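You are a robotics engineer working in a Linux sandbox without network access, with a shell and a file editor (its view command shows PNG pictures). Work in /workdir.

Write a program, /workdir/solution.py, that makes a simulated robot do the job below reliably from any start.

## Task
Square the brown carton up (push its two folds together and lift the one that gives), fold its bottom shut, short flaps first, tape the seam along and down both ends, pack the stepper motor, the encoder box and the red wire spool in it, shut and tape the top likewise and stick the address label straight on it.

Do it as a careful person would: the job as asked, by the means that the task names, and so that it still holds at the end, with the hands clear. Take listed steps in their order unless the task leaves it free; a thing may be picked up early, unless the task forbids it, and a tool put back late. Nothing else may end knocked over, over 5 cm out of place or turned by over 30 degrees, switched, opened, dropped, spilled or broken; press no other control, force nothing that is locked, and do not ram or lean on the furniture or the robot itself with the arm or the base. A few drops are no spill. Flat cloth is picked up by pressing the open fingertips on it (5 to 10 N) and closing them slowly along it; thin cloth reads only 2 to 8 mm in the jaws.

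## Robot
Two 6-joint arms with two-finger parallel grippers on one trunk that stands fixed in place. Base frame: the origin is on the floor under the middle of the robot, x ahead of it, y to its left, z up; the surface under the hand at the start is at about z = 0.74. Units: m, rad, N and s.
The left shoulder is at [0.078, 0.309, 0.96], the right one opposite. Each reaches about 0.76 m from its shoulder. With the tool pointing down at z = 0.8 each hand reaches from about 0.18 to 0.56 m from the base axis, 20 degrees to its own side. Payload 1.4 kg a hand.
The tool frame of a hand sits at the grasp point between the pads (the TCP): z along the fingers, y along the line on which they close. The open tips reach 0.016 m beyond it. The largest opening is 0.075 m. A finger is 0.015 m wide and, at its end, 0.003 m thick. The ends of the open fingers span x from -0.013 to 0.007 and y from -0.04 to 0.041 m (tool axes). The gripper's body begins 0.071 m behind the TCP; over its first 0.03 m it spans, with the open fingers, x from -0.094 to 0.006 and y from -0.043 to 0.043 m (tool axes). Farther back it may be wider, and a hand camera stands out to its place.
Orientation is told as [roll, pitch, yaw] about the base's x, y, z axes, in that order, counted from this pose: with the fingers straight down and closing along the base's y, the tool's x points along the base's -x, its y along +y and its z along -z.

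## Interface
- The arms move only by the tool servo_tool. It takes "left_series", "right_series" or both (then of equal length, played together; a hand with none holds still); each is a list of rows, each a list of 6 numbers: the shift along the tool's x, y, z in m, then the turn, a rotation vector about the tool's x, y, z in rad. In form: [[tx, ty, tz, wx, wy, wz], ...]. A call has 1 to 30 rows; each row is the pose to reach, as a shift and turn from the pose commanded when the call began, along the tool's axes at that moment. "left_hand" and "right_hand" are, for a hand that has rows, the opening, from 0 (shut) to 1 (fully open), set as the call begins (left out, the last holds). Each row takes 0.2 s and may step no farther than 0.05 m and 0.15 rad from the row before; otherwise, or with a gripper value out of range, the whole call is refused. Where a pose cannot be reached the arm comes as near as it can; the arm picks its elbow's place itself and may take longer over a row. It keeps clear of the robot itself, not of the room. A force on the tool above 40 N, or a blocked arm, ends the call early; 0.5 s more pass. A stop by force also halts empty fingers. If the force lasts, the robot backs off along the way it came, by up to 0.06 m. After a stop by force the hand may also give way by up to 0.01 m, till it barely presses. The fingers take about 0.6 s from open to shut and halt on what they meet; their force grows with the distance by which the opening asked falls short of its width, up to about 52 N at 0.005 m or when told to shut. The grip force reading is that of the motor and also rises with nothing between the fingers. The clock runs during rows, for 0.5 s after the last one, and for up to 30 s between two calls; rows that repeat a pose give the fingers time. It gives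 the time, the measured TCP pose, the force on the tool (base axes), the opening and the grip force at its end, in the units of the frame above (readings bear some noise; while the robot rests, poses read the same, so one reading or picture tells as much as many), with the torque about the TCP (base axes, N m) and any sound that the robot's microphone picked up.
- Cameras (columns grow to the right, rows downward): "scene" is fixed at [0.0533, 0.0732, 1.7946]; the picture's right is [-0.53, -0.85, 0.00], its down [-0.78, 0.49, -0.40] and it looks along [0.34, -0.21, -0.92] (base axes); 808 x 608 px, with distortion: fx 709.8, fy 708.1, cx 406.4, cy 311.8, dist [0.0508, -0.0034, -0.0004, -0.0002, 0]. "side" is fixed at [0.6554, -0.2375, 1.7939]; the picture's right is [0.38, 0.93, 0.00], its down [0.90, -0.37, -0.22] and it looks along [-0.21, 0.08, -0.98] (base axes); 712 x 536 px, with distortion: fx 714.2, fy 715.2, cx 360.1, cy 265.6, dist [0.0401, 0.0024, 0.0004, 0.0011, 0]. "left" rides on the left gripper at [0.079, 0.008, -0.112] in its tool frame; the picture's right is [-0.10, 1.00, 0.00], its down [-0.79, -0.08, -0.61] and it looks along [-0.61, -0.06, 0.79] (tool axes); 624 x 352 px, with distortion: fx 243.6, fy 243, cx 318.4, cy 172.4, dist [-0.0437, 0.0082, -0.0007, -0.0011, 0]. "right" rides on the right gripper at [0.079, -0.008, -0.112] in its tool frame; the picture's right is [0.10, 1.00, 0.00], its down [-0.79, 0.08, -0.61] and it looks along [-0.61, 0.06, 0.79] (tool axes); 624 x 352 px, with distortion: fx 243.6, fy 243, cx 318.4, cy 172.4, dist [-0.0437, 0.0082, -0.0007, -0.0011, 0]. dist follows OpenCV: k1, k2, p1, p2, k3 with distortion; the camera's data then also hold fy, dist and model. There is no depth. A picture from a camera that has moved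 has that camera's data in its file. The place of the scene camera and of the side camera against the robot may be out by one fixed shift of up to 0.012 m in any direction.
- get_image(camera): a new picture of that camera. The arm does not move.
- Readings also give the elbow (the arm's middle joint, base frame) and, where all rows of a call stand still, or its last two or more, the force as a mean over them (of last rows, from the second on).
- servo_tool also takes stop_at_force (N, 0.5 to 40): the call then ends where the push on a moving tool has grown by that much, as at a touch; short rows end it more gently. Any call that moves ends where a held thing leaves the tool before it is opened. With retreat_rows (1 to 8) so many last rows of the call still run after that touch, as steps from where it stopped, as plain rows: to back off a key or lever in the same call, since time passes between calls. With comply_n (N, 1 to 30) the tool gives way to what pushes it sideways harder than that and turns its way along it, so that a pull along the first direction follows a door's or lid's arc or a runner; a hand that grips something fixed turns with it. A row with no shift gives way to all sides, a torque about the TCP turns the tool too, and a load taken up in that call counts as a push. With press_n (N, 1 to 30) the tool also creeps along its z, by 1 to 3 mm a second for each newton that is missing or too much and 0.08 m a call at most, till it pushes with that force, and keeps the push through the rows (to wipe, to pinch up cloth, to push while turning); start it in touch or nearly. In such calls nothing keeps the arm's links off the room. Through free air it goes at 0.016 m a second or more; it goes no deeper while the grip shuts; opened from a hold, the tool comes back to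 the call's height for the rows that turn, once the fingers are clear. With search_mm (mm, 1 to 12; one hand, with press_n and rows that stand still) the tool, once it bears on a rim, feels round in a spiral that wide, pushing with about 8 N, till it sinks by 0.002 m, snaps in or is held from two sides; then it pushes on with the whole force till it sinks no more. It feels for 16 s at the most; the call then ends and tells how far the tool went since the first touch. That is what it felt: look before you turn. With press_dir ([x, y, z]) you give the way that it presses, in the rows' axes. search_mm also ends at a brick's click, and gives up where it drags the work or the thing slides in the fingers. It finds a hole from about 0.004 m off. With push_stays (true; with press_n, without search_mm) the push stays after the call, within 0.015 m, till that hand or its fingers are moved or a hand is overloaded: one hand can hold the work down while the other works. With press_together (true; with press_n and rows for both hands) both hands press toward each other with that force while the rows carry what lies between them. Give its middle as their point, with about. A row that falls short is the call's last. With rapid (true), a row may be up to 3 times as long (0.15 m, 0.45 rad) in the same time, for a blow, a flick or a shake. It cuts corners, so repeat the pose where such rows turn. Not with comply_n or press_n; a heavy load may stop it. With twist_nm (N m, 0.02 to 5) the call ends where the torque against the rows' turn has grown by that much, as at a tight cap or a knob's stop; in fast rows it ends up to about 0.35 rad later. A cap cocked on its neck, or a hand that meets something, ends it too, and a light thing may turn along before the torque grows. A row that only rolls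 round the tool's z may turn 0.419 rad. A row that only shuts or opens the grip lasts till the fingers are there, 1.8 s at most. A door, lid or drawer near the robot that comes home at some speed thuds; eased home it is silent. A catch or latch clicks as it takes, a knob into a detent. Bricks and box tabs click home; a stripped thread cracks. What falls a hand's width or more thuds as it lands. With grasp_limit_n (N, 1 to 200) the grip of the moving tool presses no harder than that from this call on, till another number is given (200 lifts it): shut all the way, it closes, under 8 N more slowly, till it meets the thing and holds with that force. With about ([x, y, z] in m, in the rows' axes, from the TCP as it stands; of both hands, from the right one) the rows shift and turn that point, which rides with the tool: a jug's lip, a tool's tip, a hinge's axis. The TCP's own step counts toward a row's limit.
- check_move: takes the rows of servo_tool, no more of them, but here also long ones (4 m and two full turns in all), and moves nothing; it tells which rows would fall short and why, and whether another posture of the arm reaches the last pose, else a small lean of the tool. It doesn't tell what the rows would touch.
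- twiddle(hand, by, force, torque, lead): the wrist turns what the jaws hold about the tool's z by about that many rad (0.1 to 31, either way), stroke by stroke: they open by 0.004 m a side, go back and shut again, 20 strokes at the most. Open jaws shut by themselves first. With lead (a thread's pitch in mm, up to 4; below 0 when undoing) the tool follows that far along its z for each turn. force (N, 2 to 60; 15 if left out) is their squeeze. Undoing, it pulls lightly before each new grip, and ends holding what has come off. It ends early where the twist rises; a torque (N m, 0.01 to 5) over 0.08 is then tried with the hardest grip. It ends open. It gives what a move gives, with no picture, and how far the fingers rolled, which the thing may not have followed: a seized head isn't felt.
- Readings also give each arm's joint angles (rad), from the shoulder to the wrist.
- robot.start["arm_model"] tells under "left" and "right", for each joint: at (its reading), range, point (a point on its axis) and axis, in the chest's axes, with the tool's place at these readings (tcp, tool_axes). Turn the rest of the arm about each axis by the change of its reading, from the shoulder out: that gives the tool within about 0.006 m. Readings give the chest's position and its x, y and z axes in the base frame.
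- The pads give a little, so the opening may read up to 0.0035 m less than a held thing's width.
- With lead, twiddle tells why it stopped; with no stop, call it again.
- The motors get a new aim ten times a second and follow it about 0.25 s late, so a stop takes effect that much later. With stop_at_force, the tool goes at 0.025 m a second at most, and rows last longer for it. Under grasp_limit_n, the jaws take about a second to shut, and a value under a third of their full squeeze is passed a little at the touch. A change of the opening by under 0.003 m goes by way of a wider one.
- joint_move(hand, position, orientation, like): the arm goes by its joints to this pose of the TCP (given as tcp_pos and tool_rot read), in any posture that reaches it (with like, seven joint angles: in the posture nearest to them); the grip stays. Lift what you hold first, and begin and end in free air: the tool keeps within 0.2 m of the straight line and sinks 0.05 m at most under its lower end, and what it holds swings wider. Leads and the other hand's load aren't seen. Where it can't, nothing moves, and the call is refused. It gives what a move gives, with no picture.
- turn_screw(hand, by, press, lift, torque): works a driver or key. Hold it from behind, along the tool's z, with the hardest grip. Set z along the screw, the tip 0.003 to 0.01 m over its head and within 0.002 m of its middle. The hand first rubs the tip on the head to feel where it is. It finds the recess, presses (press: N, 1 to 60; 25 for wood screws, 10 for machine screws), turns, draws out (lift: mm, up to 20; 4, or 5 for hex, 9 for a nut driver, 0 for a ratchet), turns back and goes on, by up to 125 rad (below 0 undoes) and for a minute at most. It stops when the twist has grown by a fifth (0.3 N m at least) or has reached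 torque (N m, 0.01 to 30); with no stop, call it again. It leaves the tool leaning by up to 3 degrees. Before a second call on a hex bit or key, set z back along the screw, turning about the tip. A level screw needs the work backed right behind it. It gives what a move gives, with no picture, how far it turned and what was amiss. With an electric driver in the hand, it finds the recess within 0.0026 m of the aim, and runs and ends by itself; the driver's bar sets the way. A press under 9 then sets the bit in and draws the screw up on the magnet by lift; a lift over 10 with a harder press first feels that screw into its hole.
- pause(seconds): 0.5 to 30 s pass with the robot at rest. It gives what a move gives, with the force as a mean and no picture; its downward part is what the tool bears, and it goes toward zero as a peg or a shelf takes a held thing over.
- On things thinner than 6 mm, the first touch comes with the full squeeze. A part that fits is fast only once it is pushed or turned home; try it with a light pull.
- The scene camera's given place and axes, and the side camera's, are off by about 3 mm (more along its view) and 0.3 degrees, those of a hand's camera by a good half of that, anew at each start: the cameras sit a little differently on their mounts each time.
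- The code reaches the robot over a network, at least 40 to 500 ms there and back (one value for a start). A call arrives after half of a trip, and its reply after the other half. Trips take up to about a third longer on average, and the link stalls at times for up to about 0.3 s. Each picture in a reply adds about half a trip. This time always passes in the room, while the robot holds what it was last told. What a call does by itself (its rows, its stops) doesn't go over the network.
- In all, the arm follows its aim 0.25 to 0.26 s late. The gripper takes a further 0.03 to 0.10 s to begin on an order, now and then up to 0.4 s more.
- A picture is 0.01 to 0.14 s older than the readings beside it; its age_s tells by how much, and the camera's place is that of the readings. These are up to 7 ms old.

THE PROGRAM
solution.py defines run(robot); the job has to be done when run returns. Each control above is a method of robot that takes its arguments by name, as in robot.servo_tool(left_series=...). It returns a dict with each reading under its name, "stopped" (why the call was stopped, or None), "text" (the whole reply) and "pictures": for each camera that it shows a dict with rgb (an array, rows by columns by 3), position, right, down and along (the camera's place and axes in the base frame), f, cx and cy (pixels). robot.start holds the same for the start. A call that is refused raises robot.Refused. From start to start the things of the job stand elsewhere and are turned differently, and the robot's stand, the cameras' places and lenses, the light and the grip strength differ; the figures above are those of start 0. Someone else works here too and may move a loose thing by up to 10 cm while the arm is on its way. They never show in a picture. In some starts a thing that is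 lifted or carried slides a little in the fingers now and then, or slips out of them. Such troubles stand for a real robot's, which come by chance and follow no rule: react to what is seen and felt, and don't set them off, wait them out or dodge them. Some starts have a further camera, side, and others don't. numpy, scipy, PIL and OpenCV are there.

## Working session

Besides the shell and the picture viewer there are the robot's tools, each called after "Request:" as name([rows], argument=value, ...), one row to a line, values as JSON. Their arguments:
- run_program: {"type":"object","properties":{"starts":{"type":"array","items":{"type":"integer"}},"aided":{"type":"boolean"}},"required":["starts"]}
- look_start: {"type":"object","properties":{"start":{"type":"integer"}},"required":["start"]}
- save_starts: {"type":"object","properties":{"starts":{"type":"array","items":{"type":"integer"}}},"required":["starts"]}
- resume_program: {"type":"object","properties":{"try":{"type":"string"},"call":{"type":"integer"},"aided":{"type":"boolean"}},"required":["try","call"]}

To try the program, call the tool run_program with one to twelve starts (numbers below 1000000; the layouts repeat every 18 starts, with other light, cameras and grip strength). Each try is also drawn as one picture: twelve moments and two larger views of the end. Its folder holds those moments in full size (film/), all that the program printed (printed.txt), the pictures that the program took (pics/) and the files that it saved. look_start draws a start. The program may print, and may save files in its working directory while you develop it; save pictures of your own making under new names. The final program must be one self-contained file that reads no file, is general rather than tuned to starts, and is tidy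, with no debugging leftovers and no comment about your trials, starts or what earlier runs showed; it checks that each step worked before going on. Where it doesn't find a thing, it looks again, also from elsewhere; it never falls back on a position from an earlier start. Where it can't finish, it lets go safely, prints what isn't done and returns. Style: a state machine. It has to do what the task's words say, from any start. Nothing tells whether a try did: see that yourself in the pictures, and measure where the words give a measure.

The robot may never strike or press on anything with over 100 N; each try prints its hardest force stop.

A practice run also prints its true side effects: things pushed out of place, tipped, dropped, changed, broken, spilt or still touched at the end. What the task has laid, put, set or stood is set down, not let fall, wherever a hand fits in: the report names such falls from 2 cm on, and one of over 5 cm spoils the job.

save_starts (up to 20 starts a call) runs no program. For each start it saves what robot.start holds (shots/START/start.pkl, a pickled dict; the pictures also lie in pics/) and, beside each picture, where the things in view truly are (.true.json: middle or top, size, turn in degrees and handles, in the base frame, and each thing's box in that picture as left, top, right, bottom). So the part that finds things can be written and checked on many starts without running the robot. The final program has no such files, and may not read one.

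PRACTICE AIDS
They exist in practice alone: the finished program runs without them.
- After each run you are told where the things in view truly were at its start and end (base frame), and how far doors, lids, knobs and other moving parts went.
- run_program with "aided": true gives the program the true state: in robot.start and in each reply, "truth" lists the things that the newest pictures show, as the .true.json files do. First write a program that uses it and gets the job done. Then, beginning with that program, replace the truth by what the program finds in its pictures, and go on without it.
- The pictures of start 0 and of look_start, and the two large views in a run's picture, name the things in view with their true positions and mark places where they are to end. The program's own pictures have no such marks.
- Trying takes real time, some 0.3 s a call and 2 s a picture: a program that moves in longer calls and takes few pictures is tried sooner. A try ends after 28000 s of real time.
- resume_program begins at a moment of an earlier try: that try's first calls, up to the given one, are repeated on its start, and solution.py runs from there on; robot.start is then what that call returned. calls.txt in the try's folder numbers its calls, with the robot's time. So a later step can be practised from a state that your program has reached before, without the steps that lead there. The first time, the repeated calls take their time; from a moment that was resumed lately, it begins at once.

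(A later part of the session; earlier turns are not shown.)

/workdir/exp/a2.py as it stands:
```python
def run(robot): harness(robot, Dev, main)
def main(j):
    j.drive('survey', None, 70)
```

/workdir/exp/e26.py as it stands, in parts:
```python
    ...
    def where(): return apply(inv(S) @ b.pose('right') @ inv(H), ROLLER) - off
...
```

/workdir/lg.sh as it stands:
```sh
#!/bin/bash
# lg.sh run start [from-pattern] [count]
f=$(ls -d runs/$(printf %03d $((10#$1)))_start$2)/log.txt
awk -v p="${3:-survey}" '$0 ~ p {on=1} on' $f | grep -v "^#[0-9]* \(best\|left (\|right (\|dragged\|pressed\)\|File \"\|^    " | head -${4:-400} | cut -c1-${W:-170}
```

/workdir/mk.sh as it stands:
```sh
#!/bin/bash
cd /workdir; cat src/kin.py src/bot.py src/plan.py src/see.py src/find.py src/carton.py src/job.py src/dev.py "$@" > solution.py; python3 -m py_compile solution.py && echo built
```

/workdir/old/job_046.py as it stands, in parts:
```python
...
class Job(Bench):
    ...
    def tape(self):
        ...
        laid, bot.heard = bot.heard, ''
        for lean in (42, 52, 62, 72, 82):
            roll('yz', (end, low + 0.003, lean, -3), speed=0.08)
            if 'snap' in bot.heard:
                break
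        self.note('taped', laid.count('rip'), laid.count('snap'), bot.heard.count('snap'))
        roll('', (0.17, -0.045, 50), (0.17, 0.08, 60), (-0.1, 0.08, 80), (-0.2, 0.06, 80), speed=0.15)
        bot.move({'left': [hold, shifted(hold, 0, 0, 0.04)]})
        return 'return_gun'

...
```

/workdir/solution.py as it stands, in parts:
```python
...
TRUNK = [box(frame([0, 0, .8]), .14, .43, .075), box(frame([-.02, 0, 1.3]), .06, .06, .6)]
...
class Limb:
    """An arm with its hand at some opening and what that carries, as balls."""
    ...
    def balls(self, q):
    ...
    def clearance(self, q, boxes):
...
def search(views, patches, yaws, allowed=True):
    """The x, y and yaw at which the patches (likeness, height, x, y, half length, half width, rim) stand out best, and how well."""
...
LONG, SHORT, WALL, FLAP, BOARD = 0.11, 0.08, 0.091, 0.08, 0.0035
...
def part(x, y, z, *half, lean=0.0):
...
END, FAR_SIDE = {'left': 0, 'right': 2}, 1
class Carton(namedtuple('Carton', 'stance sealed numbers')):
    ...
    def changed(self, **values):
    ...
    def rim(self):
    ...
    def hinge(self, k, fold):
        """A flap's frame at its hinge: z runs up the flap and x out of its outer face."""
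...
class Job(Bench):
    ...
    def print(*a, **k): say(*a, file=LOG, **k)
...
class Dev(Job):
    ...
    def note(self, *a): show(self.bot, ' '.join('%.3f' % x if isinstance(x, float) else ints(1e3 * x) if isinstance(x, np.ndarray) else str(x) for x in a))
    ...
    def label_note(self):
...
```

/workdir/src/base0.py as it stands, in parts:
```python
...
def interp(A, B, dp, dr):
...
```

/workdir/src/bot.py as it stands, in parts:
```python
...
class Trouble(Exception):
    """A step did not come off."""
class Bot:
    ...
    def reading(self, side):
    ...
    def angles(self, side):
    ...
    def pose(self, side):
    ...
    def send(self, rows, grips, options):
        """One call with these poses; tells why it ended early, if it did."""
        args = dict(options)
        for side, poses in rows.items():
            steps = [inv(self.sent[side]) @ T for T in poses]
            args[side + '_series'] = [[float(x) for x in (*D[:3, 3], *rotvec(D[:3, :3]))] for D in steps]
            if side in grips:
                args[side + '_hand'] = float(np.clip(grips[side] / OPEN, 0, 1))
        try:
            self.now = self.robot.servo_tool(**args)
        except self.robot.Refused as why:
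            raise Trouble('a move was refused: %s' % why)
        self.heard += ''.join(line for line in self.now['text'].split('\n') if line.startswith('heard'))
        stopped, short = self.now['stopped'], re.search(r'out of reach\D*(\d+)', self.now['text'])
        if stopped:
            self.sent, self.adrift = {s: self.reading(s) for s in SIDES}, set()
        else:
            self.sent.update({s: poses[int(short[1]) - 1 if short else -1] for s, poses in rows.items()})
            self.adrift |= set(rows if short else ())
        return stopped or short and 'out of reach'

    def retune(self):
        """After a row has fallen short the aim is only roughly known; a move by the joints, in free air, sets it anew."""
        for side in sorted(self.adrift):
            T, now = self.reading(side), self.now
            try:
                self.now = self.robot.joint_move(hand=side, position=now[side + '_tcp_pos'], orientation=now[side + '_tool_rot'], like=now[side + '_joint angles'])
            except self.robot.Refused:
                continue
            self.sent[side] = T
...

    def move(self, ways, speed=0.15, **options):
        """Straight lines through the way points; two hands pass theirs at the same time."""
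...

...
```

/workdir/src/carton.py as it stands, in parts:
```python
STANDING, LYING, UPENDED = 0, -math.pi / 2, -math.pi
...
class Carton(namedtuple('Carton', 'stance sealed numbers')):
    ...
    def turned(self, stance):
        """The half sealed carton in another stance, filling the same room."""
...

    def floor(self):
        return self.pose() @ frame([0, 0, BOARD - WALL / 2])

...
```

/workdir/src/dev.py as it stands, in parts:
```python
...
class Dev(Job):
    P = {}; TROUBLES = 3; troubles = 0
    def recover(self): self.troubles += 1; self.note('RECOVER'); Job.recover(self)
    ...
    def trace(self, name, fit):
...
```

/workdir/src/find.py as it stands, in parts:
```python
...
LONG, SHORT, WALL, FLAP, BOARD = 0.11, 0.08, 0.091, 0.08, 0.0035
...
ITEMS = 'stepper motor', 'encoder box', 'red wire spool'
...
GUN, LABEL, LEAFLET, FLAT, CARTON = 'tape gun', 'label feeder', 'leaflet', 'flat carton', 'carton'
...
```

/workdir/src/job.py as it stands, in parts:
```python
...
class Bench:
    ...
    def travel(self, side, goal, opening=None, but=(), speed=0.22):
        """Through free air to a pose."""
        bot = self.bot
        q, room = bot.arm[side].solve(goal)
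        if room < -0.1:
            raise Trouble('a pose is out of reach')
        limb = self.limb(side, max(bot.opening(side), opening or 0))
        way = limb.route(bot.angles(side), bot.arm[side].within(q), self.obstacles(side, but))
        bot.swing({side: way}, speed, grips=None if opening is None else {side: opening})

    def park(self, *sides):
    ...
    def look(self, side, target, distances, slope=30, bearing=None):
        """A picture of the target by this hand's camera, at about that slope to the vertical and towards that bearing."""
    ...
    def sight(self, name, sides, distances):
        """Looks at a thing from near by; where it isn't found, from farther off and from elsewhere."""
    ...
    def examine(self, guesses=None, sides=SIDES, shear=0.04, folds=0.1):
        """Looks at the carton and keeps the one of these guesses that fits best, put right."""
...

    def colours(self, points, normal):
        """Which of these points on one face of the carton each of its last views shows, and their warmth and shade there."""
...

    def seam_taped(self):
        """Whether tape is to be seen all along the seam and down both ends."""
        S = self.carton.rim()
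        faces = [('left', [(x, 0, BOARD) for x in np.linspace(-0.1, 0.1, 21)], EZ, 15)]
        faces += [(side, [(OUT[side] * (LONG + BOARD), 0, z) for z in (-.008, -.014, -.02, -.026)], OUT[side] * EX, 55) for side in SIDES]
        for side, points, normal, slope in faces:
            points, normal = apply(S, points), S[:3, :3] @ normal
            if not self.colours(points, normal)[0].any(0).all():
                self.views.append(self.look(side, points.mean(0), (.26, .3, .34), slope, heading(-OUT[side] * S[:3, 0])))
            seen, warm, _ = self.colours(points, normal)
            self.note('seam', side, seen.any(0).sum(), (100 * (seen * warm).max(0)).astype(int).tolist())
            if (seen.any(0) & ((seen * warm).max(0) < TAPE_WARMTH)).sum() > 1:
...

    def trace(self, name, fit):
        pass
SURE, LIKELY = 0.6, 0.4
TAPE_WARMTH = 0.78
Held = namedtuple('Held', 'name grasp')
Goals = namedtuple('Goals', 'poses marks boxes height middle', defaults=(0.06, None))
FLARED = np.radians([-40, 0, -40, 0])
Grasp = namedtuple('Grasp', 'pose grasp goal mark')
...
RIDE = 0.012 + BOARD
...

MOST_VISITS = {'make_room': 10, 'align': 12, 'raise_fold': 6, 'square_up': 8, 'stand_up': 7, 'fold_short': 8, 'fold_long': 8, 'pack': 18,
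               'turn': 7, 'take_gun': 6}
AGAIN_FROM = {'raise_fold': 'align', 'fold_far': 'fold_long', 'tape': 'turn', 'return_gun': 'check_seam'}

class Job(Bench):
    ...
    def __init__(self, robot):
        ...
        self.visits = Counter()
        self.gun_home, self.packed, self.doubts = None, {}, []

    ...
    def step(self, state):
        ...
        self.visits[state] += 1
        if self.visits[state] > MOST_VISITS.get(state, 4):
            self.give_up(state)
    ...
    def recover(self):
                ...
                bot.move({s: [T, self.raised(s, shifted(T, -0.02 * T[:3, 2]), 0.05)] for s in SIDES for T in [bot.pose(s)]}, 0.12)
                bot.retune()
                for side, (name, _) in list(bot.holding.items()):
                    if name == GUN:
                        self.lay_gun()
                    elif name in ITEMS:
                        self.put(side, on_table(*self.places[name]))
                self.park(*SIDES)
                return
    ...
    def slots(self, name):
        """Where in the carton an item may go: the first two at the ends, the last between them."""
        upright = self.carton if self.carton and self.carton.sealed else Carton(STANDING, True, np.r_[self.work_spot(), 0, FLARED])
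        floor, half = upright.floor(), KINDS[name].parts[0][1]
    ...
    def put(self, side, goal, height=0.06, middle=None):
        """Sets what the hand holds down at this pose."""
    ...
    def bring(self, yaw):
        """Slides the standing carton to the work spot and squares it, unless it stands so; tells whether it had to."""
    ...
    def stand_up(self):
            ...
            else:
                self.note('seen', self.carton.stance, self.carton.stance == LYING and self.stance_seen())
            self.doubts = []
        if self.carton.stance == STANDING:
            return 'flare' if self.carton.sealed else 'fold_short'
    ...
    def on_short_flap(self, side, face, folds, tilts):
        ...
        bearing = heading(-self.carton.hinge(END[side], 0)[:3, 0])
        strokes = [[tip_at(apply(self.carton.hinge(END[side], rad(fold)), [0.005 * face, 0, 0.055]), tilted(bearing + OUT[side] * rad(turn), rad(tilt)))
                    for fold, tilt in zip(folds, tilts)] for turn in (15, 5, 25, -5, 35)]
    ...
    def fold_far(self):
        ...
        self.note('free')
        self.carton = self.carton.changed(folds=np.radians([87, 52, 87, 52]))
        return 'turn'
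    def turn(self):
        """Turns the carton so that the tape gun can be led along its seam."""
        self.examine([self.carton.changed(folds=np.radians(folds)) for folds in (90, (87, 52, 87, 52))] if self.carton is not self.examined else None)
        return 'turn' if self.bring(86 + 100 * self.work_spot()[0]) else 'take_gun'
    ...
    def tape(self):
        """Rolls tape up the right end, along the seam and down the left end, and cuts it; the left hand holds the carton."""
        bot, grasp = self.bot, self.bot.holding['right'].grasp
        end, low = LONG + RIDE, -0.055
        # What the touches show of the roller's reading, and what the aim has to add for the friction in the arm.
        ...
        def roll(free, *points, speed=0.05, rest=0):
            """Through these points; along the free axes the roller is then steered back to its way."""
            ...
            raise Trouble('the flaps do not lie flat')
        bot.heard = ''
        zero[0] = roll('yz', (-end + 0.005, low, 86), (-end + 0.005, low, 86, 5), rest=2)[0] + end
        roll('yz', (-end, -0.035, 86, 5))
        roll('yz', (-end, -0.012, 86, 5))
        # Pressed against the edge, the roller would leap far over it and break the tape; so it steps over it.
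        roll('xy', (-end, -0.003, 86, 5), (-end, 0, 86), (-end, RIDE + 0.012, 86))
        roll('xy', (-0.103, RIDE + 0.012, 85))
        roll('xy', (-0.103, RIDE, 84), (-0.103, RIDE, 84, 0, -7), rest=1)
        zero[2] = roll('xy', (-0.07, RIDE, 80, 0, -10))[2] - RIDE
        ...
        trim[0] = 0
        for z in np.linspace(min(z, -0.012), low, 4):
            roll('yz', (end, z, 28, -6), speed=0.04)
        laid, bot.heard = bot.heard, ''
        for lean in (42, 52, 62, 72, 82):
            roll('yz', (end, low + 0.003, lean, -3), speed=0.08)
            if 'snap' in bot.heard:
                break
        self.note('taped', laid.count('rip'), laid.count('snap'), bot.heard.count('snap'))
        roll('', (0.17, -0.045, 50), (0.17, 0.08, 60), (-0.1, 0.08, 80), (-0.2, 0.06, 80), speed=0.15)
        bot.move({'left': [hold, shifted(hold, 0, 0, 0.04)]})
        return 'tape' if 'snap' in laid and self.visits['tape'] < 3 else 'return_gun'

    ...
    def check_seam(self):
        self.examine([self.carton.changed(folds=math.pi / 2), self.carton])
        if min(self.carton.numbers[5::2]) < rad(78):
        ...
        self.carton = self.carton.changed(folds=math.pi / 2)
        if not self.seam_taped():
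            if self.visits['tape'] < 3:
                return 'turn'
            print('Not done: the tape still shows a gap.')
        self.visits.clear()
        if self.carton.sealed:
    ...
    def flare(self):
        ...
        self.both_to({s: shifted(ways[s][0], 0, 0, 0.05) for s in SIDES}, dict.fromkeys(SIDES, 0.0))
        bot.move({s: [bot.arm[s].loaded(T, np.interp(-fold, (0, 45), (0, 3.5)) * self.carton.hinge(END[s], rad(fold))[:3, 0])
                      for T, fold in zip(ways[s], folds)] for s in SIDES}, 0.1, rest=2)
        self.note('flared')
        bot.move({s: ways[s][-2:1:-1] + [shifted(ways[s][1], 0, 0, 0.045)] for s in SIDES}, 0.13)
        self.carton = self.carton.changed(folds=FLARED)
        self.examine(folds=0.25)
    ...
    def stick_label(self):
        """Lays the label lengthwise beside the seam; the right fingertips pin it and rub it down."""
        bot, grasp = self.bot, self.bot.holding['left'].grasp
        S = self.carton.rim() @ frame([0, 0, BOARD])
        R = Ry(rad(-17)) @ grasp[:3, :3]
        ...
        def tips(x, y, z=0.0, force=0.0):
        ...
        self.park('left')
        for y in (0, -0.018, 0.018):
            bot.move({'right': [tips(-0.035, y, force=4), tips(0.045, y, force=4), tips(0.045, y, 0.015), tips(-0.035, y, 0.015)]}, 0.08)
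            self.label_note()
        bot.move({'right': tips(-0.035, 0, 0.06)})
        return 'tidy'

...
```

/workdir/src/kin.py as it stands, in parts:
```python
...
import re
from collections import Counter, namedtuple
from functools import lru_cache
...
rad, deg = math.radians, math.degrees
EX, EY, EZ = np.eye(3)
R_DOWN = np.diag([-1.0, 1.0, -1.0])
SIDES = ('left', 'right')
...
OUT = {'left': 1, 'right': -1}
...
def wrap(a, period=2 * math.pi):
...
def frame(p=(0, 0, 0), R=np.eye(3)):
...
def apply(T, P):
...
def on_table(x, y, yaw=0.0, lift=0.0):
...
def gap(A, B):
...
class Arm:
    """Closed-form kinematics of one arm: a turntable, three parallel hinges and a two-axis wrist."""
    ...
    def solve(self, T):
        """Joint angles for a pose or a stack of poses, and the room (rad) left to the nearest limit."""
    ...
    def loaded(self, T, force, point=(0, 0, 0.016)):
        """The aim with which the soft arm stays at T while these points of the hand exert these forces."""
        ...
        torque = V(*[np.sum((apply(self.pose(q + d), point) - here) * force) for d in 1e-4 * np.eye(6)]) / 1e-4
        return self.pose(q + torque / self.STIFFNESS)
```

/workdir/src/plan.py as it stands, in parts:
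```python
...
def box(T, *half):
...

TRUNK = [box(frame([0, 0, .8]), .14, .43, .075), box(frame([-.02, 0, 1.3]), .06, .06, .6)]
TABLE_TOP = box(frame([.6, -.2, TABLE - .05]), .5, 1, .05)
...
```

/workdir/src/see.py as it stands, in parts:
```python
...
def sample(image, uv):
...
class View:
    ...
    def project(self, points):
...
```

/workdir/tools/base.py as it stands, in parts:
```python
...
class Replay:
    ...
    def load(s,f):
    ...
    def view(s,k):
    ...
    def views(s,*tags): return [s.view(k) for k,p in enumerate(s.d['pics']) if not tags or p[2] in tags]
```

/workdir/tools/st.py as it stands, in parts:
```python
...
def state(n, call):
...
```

```bash
cd /workdir && python3 - <<'E'
import re
p='src/job.py'; s=open(p).read()
def rep(a,b,n=1):
    global s
    assert s.count(a)==n,(a,s.count(a)); s=s.replace(a,b)
rep("""        q, room = bot.arm[side].solve(goal)
        if room < -0.1:
            raise Trouble('a pose is out of reach')
""","""        q, room = bot.arm[side].solve(goal)
        if room < -0.1:
            raise Trouble('a pose is out of reach')
        bot.retune(side)
""")
rep("                bot.retune()\n","")
a=s.index("    def seam_taped(self):"); b=s.index("    def trace(self")
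s=s[:a]+'''    def seam_taped(self):
        """Whether tape is to be seen on both sides of the seam, all along it."""
        S = self.carton.rim()
        points = apply(S, [(x, y, BOARD) for x in np.linspace(-0.098, 0.098, 20) for y in (-0.008, 0.008)])
        if not self.colours(points, EZ)[0].any(0).all():
            self.views.append(self.look('left', S[:3, 3], (.26, .3), 15))
        seen, warm, _ = self.colours(points, EZ)
        self.note('seam', seen.any(0).sum(), np.sort(100 * (seen * warm).max(0)).astype(int)[::3].tolist())
        return (seen.any(0) & ((seen * warm).max(0) < TAPE_WARMTH)).sum() < 3

'''+s[b:]
rep("TAPE_WARMTH = 0.78","TAPE_WARMTH = 0.74")
rep("end, low = LONG + RIDE, -0.055","end, low = LONG + RIDE, -0.048")
rep("""        bot.heard = ''
        zero[0] = roll('yz', (-end + 0.005, low, 86), (-end + 0.005, low, 86, 5), rest=2)[0] + end
        roll('yz', (-end, -0.035, 86, 5))
""","""        bot.listen()
        zero[0] = roll('yz', (-end + 0.005, low, 86), (-end + 0.005, low, 86, 5), rest=2)[0] + end
        roll('yz', (-end, -0.03, 86, 5))
        first = bot.listen().replace('snap', '')
""")
rep("""(-end, RIDE + 0.012, 86))
""","""(-end, RIDE + 0.012, 86))
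        first += bot.listen()
""")
rep("""        for z in np.linspace(min(z, -0.012), low, 4):
            roll('yz', (end, z, 28, -6), speed=0.04)
        laid, bot.heard = bot.heard, ''
        for lean in (42, 52, 62, 72, 82):
            roll('yz', (end, low + 0.003, lean, -3), speed=0.08)
            if 'snap' in bot.heard:
                break
        self.note('taped', laid.count('rip'), laid.count('snap'), bot.heard.count('snap'))
""","""        along = bot.listen()
        for z in (min(z, -0.012), -0.03):
            roll('yz', (end, z, 28, -6), speed=0.04)
        last = bot.listen()
        for z in (-0.04, low):
            roll('yz', (end, z, 28, -6), speed=0.04)
        last += bot.listen().replace('snap', '')
        for lean in (42, 52, 62, 72, 82):
            roll('yz', (end, low + 0.003, lean, -3), speed=0.08)
            if 'snap' in bot.listen():
                break
        # The tape rips as it comes off the roll, every few centimetres, and snaps where it parts.
        self.laid_whole = 'rip' in first and along.count('rip') > 4 and 'rip' in last and 'snap' not in first + along + last
        self.note('taped', [(part.count('rip'), part.count('snap')) for part in (first, along, last)], lean)
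""")
rep("return 'tape' if 'snap' in laid and self.visits['tape'] < 3 else 'return_gun'","return 'return_gun'")
rep("""        bot, grasp = self.bot, self.bot.holding['right'].grasp
        end,""","""        bot, grasp, self.laid_whole = self.bot, self.bot.holding['right'].grasp, False
        end,""")
rep("self.gun_home, self.packed, self.doubts = None, {}, []","self.gun_home, self.packed, self.doubts, self.laid_whole = None, {}, [], False")
rep("""        if not self.seam_taped():
            if self.visits['tape'] < 3:
                return 'turn'
            print('Not done: the tape still shows a gap.')
""","""        if not (self.seam_taped() and self.laid_whole):
            if self.visits['tape'] < 4:
                return 'turn'
            print('Not done: the tape may still have a gap.')
""")
rep("""MOST_VISITS = {'make_room': 10, 'align': 12, 'raise_fold': 6, 'square_up': 8, 'stand_up': 7, 'fold_short': 8, 'fold_long': 8, 'pack': 18,
               'turn': 7, 'take_gun': 6}""","""MOST_VISITS = {'make_room': 12, 'align': 16, 'square_up': 10, 'pack': 24, 'turn': 14}""")
rep("MOST_VISITS.get(state, 4)","MOST_VISITS.get(state, 8)")
# fold_long retry
rep("""        bot = self.bot
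        self.examine()
        if self.bring(89):
""","""        bot = self.bot
        self.examine(self.flaps_may_be((70, 0, 70, 0), (83, 0, 87, 42), AJAR))
        if min(self.carton.numbers[5::2]) > rad(42):
            return 'turn'
        if self.bring(89):
""")
rep("self.examine([self.carton.changed(folds=np.radians(folds)) for folds in (90, (87, 52, 87, 52))] if self.carton is not self.examined else None)","self.examine(self.flaps_may_be(90, AJAR))")
rep("folds=np.radians([87, 52, 87, 52]))","folds=np.radians(AJAR))")
rep("self.examine([self.carton.changed(folds=math.pi / 2), self.carton])","self.examine([self.carton.changed(folds=np.radians(folds)) for folds in (90, AJAR, (90, 90, 90, 52))])")
rep("FLARED = np.radians([-40, 0, -40, 0])","FLARED, AJAR = (-40, 0, -40, 0), (87, 52, 87, 52)")
rep("0, FLARED])","0, np.radians(FLARED)])")
rep("changed(folds=FLARED)","changed(folds=np.radians(FLARED))")
rep("""    def colours(self""","""    def flaps_may_be(self, *folds):
        \"\"\"Guesses of the carton with its flaps at these folds (degrees); none, if it has just been examined.\"\"\"
        return [self.carton.changed(folds=np.radians(fold)) for fold in folds if self.carton is not self.examined]

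    def colours(self""")
rep("""        bot.move({s: [bot.arm[s].loaded(T, np.interp(-fold, (0, 45), (0, 3.5)) * self.carton.hinge(END[s], rad(fold))[:3, 0])
                      for T, fold in zip(ways[s], folds)] for s in SIDES}, 0.1, rest=2)
""","""        forces = (0, 0), (0, 0), (1.5, 0), (2, 2), (1, 4), (0, 4.5)
        bot.move({s: [bot.arm[s].loaded(T, out * OUT[s] * self.carton.pose()[:3, 0] - down * EZ) for T, (out, down) in zip(ways[s], forces)]
                  for s in SIDES}, 0.1, rest=2)
""")
rep("[0.005 * face, 0, 0.055]","[0.005 * face, 0, 0.058 - 0.003 * face]")
rep("""        for y in (0, -0.018, 0.018):
            bot.move({'right': [tips(-0.035, y, force=4), tips(0.045, y, force=4), tips(0.045, y, 0.015), tips(-0.035, y, 0.015)]}, 0.08)
            self.label_note()
        bot.move({'right': tips(-0.035, 0, 0.06)})
""","""        bot.move({'right': [tips(-0.025, 0), tips(-0.025, 0, 0.012)]}, 0.1)
        for x in (-0.005, 0.015, 0.035, -0.04):
            bot.move({'right': [tips(x, y, z, force) for y in (0, -0.018, 0.018) for z, force in ((0.012, 0), (0, 0), (0, 5), (0, 0), (0.012, 0))]}, 0.1)
            self.label_note()
        bot.move({'right': tips(-0.04, 0, 0.06)})
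""")
rep("the right fingertips pin it and rub it down","the right fingertips pin it and dab it down")
open(p,'w').write(s)
p='src/bot.py'; s=open(p).read()
rep("self.sent, self.adrift = {s: self.reading(s) for s in SIDES}, set()","self.sent, self.adrift = {s: self.reading(s) for s in SIDES}, set(SIDES)")
a=s.index("    def retune(self):"); b=s.index("    def move(self")
s=s[:a]+'''    def listen(self):
        """What was heard since this was last asked."""
        heard, self.heard = self.heard, ''
        return heard

    def retune(self, side):
        """After a stop the aim is only roughly known; a move by the joints, in free air, sets it anew."""
        for T in (self.sent[side], self.reading(side)):
            if side in self.adrift:
                turn = Rotation.from_matrix(T[:3, :3] @ R_DOWN).as_euler('xyz')
                with suppress(self.robot.Refused):
                    self.now = self.robot.joint_move(hand=side, position=T[:3, 3].tolist(), orientation=turn.tolist(), like=self.now[side + '_joint angles'])
                    self.sent[side] = T
                    self.adrift.remove(side)

'''+s[b:]
open(p,'w').write(s)
p='src/kin.py'; s=open(p).read()
rep("""        return self.pose(q + torque / self.STIFFNESS)""","""        # An aim that lies too far beyond the hand would count as a blocked arm.
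        return self.pose(q + torque / self.STIFFNESS * min(1, 0.095 / max(gap(T, self.pose(q + torque / self.STIFFNESS))[0], 1e-6)))""")
rep("from collections import","from contextlib import suppress\nfrom collections import")
open(p,'w').write(s)
E
head -14 src/kin.py; ./mk.sh exp/a2.py; cat > /tmp/t.py <<'E'
exec(open('/workdir/solution.py').read())
import glob,re
for d in sorted(glob.glob('/workdir/runs/0[2-4]*')):
    try: s=pickle.load(open(d+'/state.pkl','rb'))
    except Exception: continue
    for n,e in s['log'].items():
        t=e['now'].get('text','')
        m=re.search(r"(\w+) hand out of reach.*robot's body; short by ([\d.]+)",t)
        if m:
            arm=Arm(s['start'],m[1]); q=arm.angles(e['now'][m[1]+'_joint angles']); L=Limb(arm,e['now'][m[1]+'_finger_gap']); c=L.clearance(q[None],TRUNK)[0]; i=c.argmin()
            print(d[14:],n,m[1],m[2],'clear %.3f'%c.min(),i,len(c),L.balls(q[None])[0][i])
E
python3 /tmp/t.py 2>&1 | sort -u | head -20; python3 -c "
import json,glob
for f in glob.glob('shots/3/pics/*.true.json')[:2]:
    print([t for t in json.load(open(f))['things'] if 'label' in t['name']])"
```

```text
import math
import re
from contextlib import suppress
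from collections import Counter, namedtuple
from functools import lru_cache
import numpy as np
import cv2
from scipy.spatial.distance import cdist
from scipy.spatial.transform import Rotation

rad, deg = math.radians, math.degrees
EX, EY, EZ = np.eye(3)
R_DOWN = np.diag([-1.0, 1.0, -1.0])
SIDES = ('left', 'right')
built
               ~^^^^^^^
    for n,e in s['log'].items():
  File "/tmp/t.py", line 6, in <module>
Traceback (most recent call last):
TypeError: tuple indices must be integers or slices, not str
[{'name': 'address label', 'centre': [0.588, 0.142, 0.815], 'size': [0.062, 0.095, 0.0], 'yaw': -115.0, 'tilt': 0, 'foot_top_z': [0.814, 0.816], 'box': [187, 71, 262, 138]}]
[{'name': 'address label', 'centre': [0.588, 0.142, 0.815], 'size': [0.062, 0.095, 0.0], 'yaw': -115.0, 'tilt': 0, 'foot_top_z': [0.814, 0.816], 'box': [330, 252, 398, 267]}]
```

```bash
cd /workdir && sed -i "s/    for n,e in s\['log'\].items():/    if not isinstance(s,dict) or 'start' not in s: continue\n    for n,e in s['log'].items():/" /tmp/t.py && python3 /tmp/t.py 2>&1 | sort -u | head -20; sed -n 20,75p src/find.py
```

```text
034_start11 29 left 0.008 clear 0.017 18 44 [ 0.165 -0.019  0.879]
048_start3 340 right 0.009 clear 0.020 22 44 [0.174 0.175 0.874]
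048_start3 352 right 0.008 clear 0.021 22 44 [0.175 0.183 0.876]
    return np.clip((-view.warm - 0.3) / 0.3, 0, 1)


def like_dark(view):
    return np.clip((view.shade - 0.3) / 0.4, 0, 1) * (view.warm < 0.05)


def like_thing(view):
    """Whatever is colder, redder or much darker than the table."""
    return np.clip(np.maximum(np.maximum((0.12 - view.warm) / 0.12, like_red(view)), (view.shade - 0.6) / 0.4), 0, 1)


def like_paper(view):
    return np.clip(0.6 - 1.2 * view.shade, -0.3, 1) - np.clip(view.warm / 0.25, 0, 0.6)


def like_print(view):
    """Paper with brown pictures on it."""
    return np.clip((0.12 - view.warm) / 0.1, 0, 1) * (view.warm > -0.06) * (view.shade < 0.5) + like_brown(view)


CELL = 0.005
MAP = np.dstack(np.meshgrid(np.arange(0.1, 0.95, CELL), np.arange(-0.85, 0.42, CELL), indexing='ij'))


def overhead(views, likeness, height):
    """A map of the table from above: the mean likeness of what the views show at this height over it."""
    points = np.dstack([MAP, np.full(MAP.shape[:2], TABLE + height)])
    total, weight = 0, 0.03
    for view in views:
        uv, depth = view.project(points)
        ray = view.pose[:3, 3] - points
        w = (depth > 0.05) * (sample(view.hidden, uv) == 0) * ray[..., 2] ** 2 / (ray ** 2).sum(-1)
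        total, weight = total + w * sample(likeness(view).astype(np.float32), uv), weight + w
    return (total / weight).astype(np.float32)


def search(views, patches, yaws, allowed=True):
    """The x, y and yaw at which the patches (likeness, height, x, y, half length, half width, rim) stand out best, and how well."""
    maps = [overhead(views, *patch[:2]) for patch in patches]
    reach = int(max(math.hypot(abs(x) + a + rim, abs(y) + b + rim) for _, _, x, y, a, b, rim in patches) / CELL) + 1
    grid = CELL * np.dstack(np.mgrid[-reach:reach + 1, -reach:reach + 1])
    best = None
    for yaw in np.radians(yaws):
        score = 0
        for image, (_, _, x, y, a, b, rim) in zip(maps, patches):
            out = (abs(grid @ Rz(yaw)[:2, :2] - [x, y]) - [a, b]).max(-1)
            inner, ring = np.clip(0.5 - out / CELL, 0, 1), (out > 0) & (out < rim)
            score = score + cv2.filter2D(image, -1, inner / inner.sum() - ring / max(ring.sum(), 1), borderType=cv2.BORDER_CONSTANT)
        score = np.where(allowed, score / len(patches), -1)
        cell = np.unravel_index(score.argmax(), score.shape)
        if best is None or score[cell] > best[1]:
            best = V(*MAP[cell], yaw), float(score[cell])
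    return best
```

```bash
cd /workdir && python3 - <<'E'
p='src/job.py'; s=open(p).read()
def rep(a,b,n=1):
    global s
    assert s.count(a)==n,(a,s.count(a)); s=s.replace(a,b)
a=s.index("    def colours(self"); b=s.index("    def trace(self")
s=s[:a]+'''    def top_colours(self, T, xs, ys):
        """On a grid over the carton's top T, and for each of its last views: what that shows, and the warmth and shade there."""
        points = apply(T, np.dstack(np.meshgrid(xs, ys, [0], indexing='ij')))
        for again in (False, True):
            if again:
                self.views.append(self.look('left', T[:3, 3], (.27, .31), 15))
            hidden, warm, shade = (np.array([sample(getattr(view, name), view.project(points)[0]) for view in self.views])
                                   for name in ('hidden', 'warm', 'shade'))
            if (hidden == 0).any(0).mean() > 0.95:
                break
        return hidden == 0, warm, shade

    def stance_seen(self):
        """The outline of the half sealed carton is alike in all stances; but on top there is the tape, the dark inside, or a plain wall."""
        top = on_table(*self.carton.turned(STANDING).numbers[:3], WALL + FLAP)
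        seen, warm, shade = self.top_colours(top, np.linspace(-0.085, 0.085, 15), np.linspace(-0.06, 0.06, 11))
        light, middle, dark = np.percentile(shade[seen], (10, 50, 85))
        self.note('top', seen.any(0).mean(), (warm[seen] > TAPE_WARMTH).mean(), light, middle, dark)
        if (seen & (warm > TAPE_WARMTH)).any(0)[:, 4:7].mean() > 0.6 and middle < 0.6:
            return UPENDED
        return STANDING if dark - light > 0.45 or middle > 0.7 else LYING

    def seam_taped(self):
        """Whether tape is to be seen on both sides of the seam, all along it."""
        seen, warm, _ = self.top_colours(self.carton.lid(), np.linspace(-0.098, 0.098, 20), (-0.008, 0.008))
        self.note('seam', seen.any(0).sum(), np.sort(100 * (seen * warm).max(0), None).astype(int)[::4].tolist())
        return (seen.any(0) & ~(seen & (warm > TAPE_WARMTH)).any(0)).sum() < 3

'''+s[b:]
rep("S = self.carton.rim() @ frame([0, 0, BOARD])","S = self.carton.lid()")
rep("""        bot.move({'right': tips(-0.04, 0, 0.06)})
        return 'tidy'
""","""        bot.move({'right': tips(-0.04, 0, 0.06)})
        return 'check_label'

    def check_label(self):
        self.examine([self.carton])
        seen, warm, _ = self.top_colours(self.carton.lid(), np.arange(-0.1, 0.1, 0.002), np.arange(-0.074, 0.075, 0.002))
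        best = seen.sum((1, 2)).argmax()
        paper = cv2.morphologyEx(np.uint8(np.where(seen[best], warm[best] < 0.25, (seen & (warm < 0.25)).any(0))), cv2.MORPH_OPEN, np.ones((5, 5)))
        if paper.sum() < 500:
            print('The label is not on the carton.')
            return 'take_label'
        askew = wrap(rad(cv2.minAreaRect(cv2.findNonZero(paper))[2]), math.pi / 2)
        self.note('paper', int(paper.sum()), deg(askew))
        if abs(askew) > rad(10):
            print('Not done: the label sticks %.0f degrees askew.' % abs(deg(askew)))
        return 'tidy'
""")
rep("""            else:
                self.note('seen', self.carton.stance, self.carton.stance == LYING and self.stance_seen())
""","")
rep("'return_gun': 'check_seam'}","'return_gun': 'check_seam', 'stick_label': 'check_label'}")
rep("""                    elif name in ITEMS:
                        self.put(side, on_table(*self.places[name]))
""","""                    elif name in ITEMS:
                        self.put(side, on_table(*self.places[name]))
""")
rep("""        bot = self.bot
        self.park('right')
        self.sight(LABEL""","""        bot = self.bot
        if 'left' in bot.holding:
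            return 'stick_label'
        self.park('right')
        self.sight(LABEL""")
open(p,'w').write(s)
p='src/carton.py'; s=open(p).read()
rep("""    def floor(self):""","""    def lid(self):
        return self.rim() @ frame([0, 0, BOARD])

    def floor(self):""")
open(p,'w').write(s)
p='src/plan.py'; s=open(p).read()
rep("TRUNK = [box(frame([0, 0, .8]), .14, .43, .075), box(frame([-.02, 0, 1.3]), .06, .06, .6)]","# The trunk and its mast, with the room that the robot keeps round them by itself.\nTRUNK = [box(frame([0, 0, .8]), .157, .44, .092), box(frame([-.02, 0, 1.3]), .07, .07, .6)]")
open(p,'w').write(s)
E
grep -n "def apply" -A4 src/kin.py; grep -n "def project" -A4 src/see.py; grep -n "TRUNK" src/see.py src/find.py
cat >> tools/simx.py <<'E'
Dev.check_label=lambda s:'tidy'
E
./mk.sh exp/a2.py; cat > /tmp/t.py <<'E'
exec(open('/workdir/solution.py').read())
T=np.eye(4); p=apply(T, np.dstack(np.meshgrid(np.arange(3.), np.arange(4.), [0], indexing='ij'))); print(p.shape,p[2,3])
E
python3 /tmp/t.py; (python3 tools/sim.py 1 > /tmp/s1.txt 2>&1 & python3 tools/sim.py 11 > /tmp/s11.txt 2>&1; wait); for f in /tmp/s1.txt /tmp/s11.txt; do sed 's/== #[0-9]* t=[0-9]* //' $f | tr '\n' ' ' | sed 's/([-0-9 ]*)//g; s/  */ /g' | cut -c1-1300; echo; done
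```

```text
75:def apply(T, P):
76-    return np.asarray(P, float) @ T[:3, :3].T + T[:3, 3]
77-
78-
79-def shifted(T, *d):
60:    def project(self, points):
61-        p = apply(inv(self.pose), points)
62-        return (p / np.maximum(p[..., 2:], 0.005)) @ self.K[:2].T, p[..., 2]
63-
64-    def pull(self, points, normals):
src/see.py:160:            view.hide(solids(TRUNK[:1]))
built
(3, 4, 3) [2. 3. 0.]
--- start 1 survey tap:0,0,0 lab:0,0,0 ste:0,0,0 enc:0,0,0 red:0,0,0 fla:0,0,0 make_room stage 0.40 0.73; take left red wire spool 0.74;make_room stage 0.57 0.61; take left encoder box 0.74;make_room align left 1.00; right 1.00;align raise_fold best 1.00; best 0.97;square_up best 0.17;square_up stand_up carry 1.00 0.75;stand_up fold_short left 0.70; right 0.70;fold_long pins 0.81 0.39 0.51 1.02;fold_far far 0.99;turn carry 0.79 0.74;turn take_gun gun 1.00 4;tape beside 0.67 0.09 0.41;return_gun gun 1.00 4;check_seam turn take_gun gun 1.00 0;tape beside 0.67 0.09 0.41;return_gun gun 1.00 4;check_seam turn take_gun gun 1.00 0;tape beside 0.67 0.09 0.41;return_gun gun 1.00 4;check_seam turn take_gun gun 1.00 0;tape beside 0.67 0.09 0.41;return_gun gun 1.00 4;check_seam Not done: the tape may still have a gap. stand_up carry 0.74 0.64;stand_up carry 0.72 0.73;stand_up flare left 0.70; right 0.70;pack stage 0.85 0.86; take left stepper motor 0.64;pack take right stepper motor 0.85;pack take left encoder box 0.64;pack take right red wire spool 0.61;pack fold_short left 0.70; right 0.70;fold_long pins 0.72 0.43 0.61 0.93;fold_far far 0.86;turn carry 0.87 0.78;turn take_gun gun 1.00 0;tape beside 1.00 0.10 0.25;return_gun gun 1.00 4;check_seam turn take_gun gun 1.00 0;tape beside 1.00 0.

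--- start 11 survey tap:0,0,0 lab:0,0,0 ste:0,0,0 enc:0,0,0 red:0,0,0 fla:0,0,0 make_room stage 0.76 0.73; take left red wire spool 0.74;make_room stage 0.85 0.86; take right stepper motor 0.74;make_room align left 1.00; right 1.00;align left 1.00; right 1.00;align raise_fold best 1.00; best 0.92;square_up best 0.68;square_up stand_up carry 0.90 0.75;stand_up fold_short left 0.70; right 0.70;fold_long pins 0.81 0.39 0.50 1.02;fold_far far 0.99;turn carry 0.79 0.74;turn take_gun gun 1.00 0;tape beside 0.67 0.09 0.41;return_gun gun 1.00 0;check_seam turn take_gun gun 1.00 0;tape beside 0.67 0.09 0.41;return_gun gun 1.00 0;check_seam turn take_gun gun 1.00 0;tape beside 0.67 0.09 0.41;return_gun gun 1.00 0;check_seam turn take_gun gun 1.00 0;tape beside 0.67 0.09 0.41;return_gun gun 1.00 0;check_seam Not done: the tape may still have a gap. stand_up carry 0.74 0.64;stand_up carry 0.71 1.00;stand_up flare left 0.70; right 0.70;pack take right stepper motor 0.75;pack take left encoder box 0.64;pack take right red wire spool 0.61;pack fold_short left 0.70; right 0.70;fold_long pins 0.72 0.43 0.61 0.93;fold_far far 0.86;turn carry 0.83 0.78;turn take_gun gun 1.00 0;tape beside 1.00 0.10 0.24;return_gun gun 1.00 0;check_seam turn take_gun gun 1.00 0;tape beside 1.00 0.10 0.24;return_gun 
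```

```bash
cd /workdir && echo "Bot.listen=lambda s:'rip'*5" >> tools/simx.py; sed -i 's/TROUBLES = 3/TROUBLES = 5/' src/dev.py; sed -i "s/None, 70)/None, 90)/" exp/a2.py; ./mk.sh exp/a2.py
```

```text
built
```

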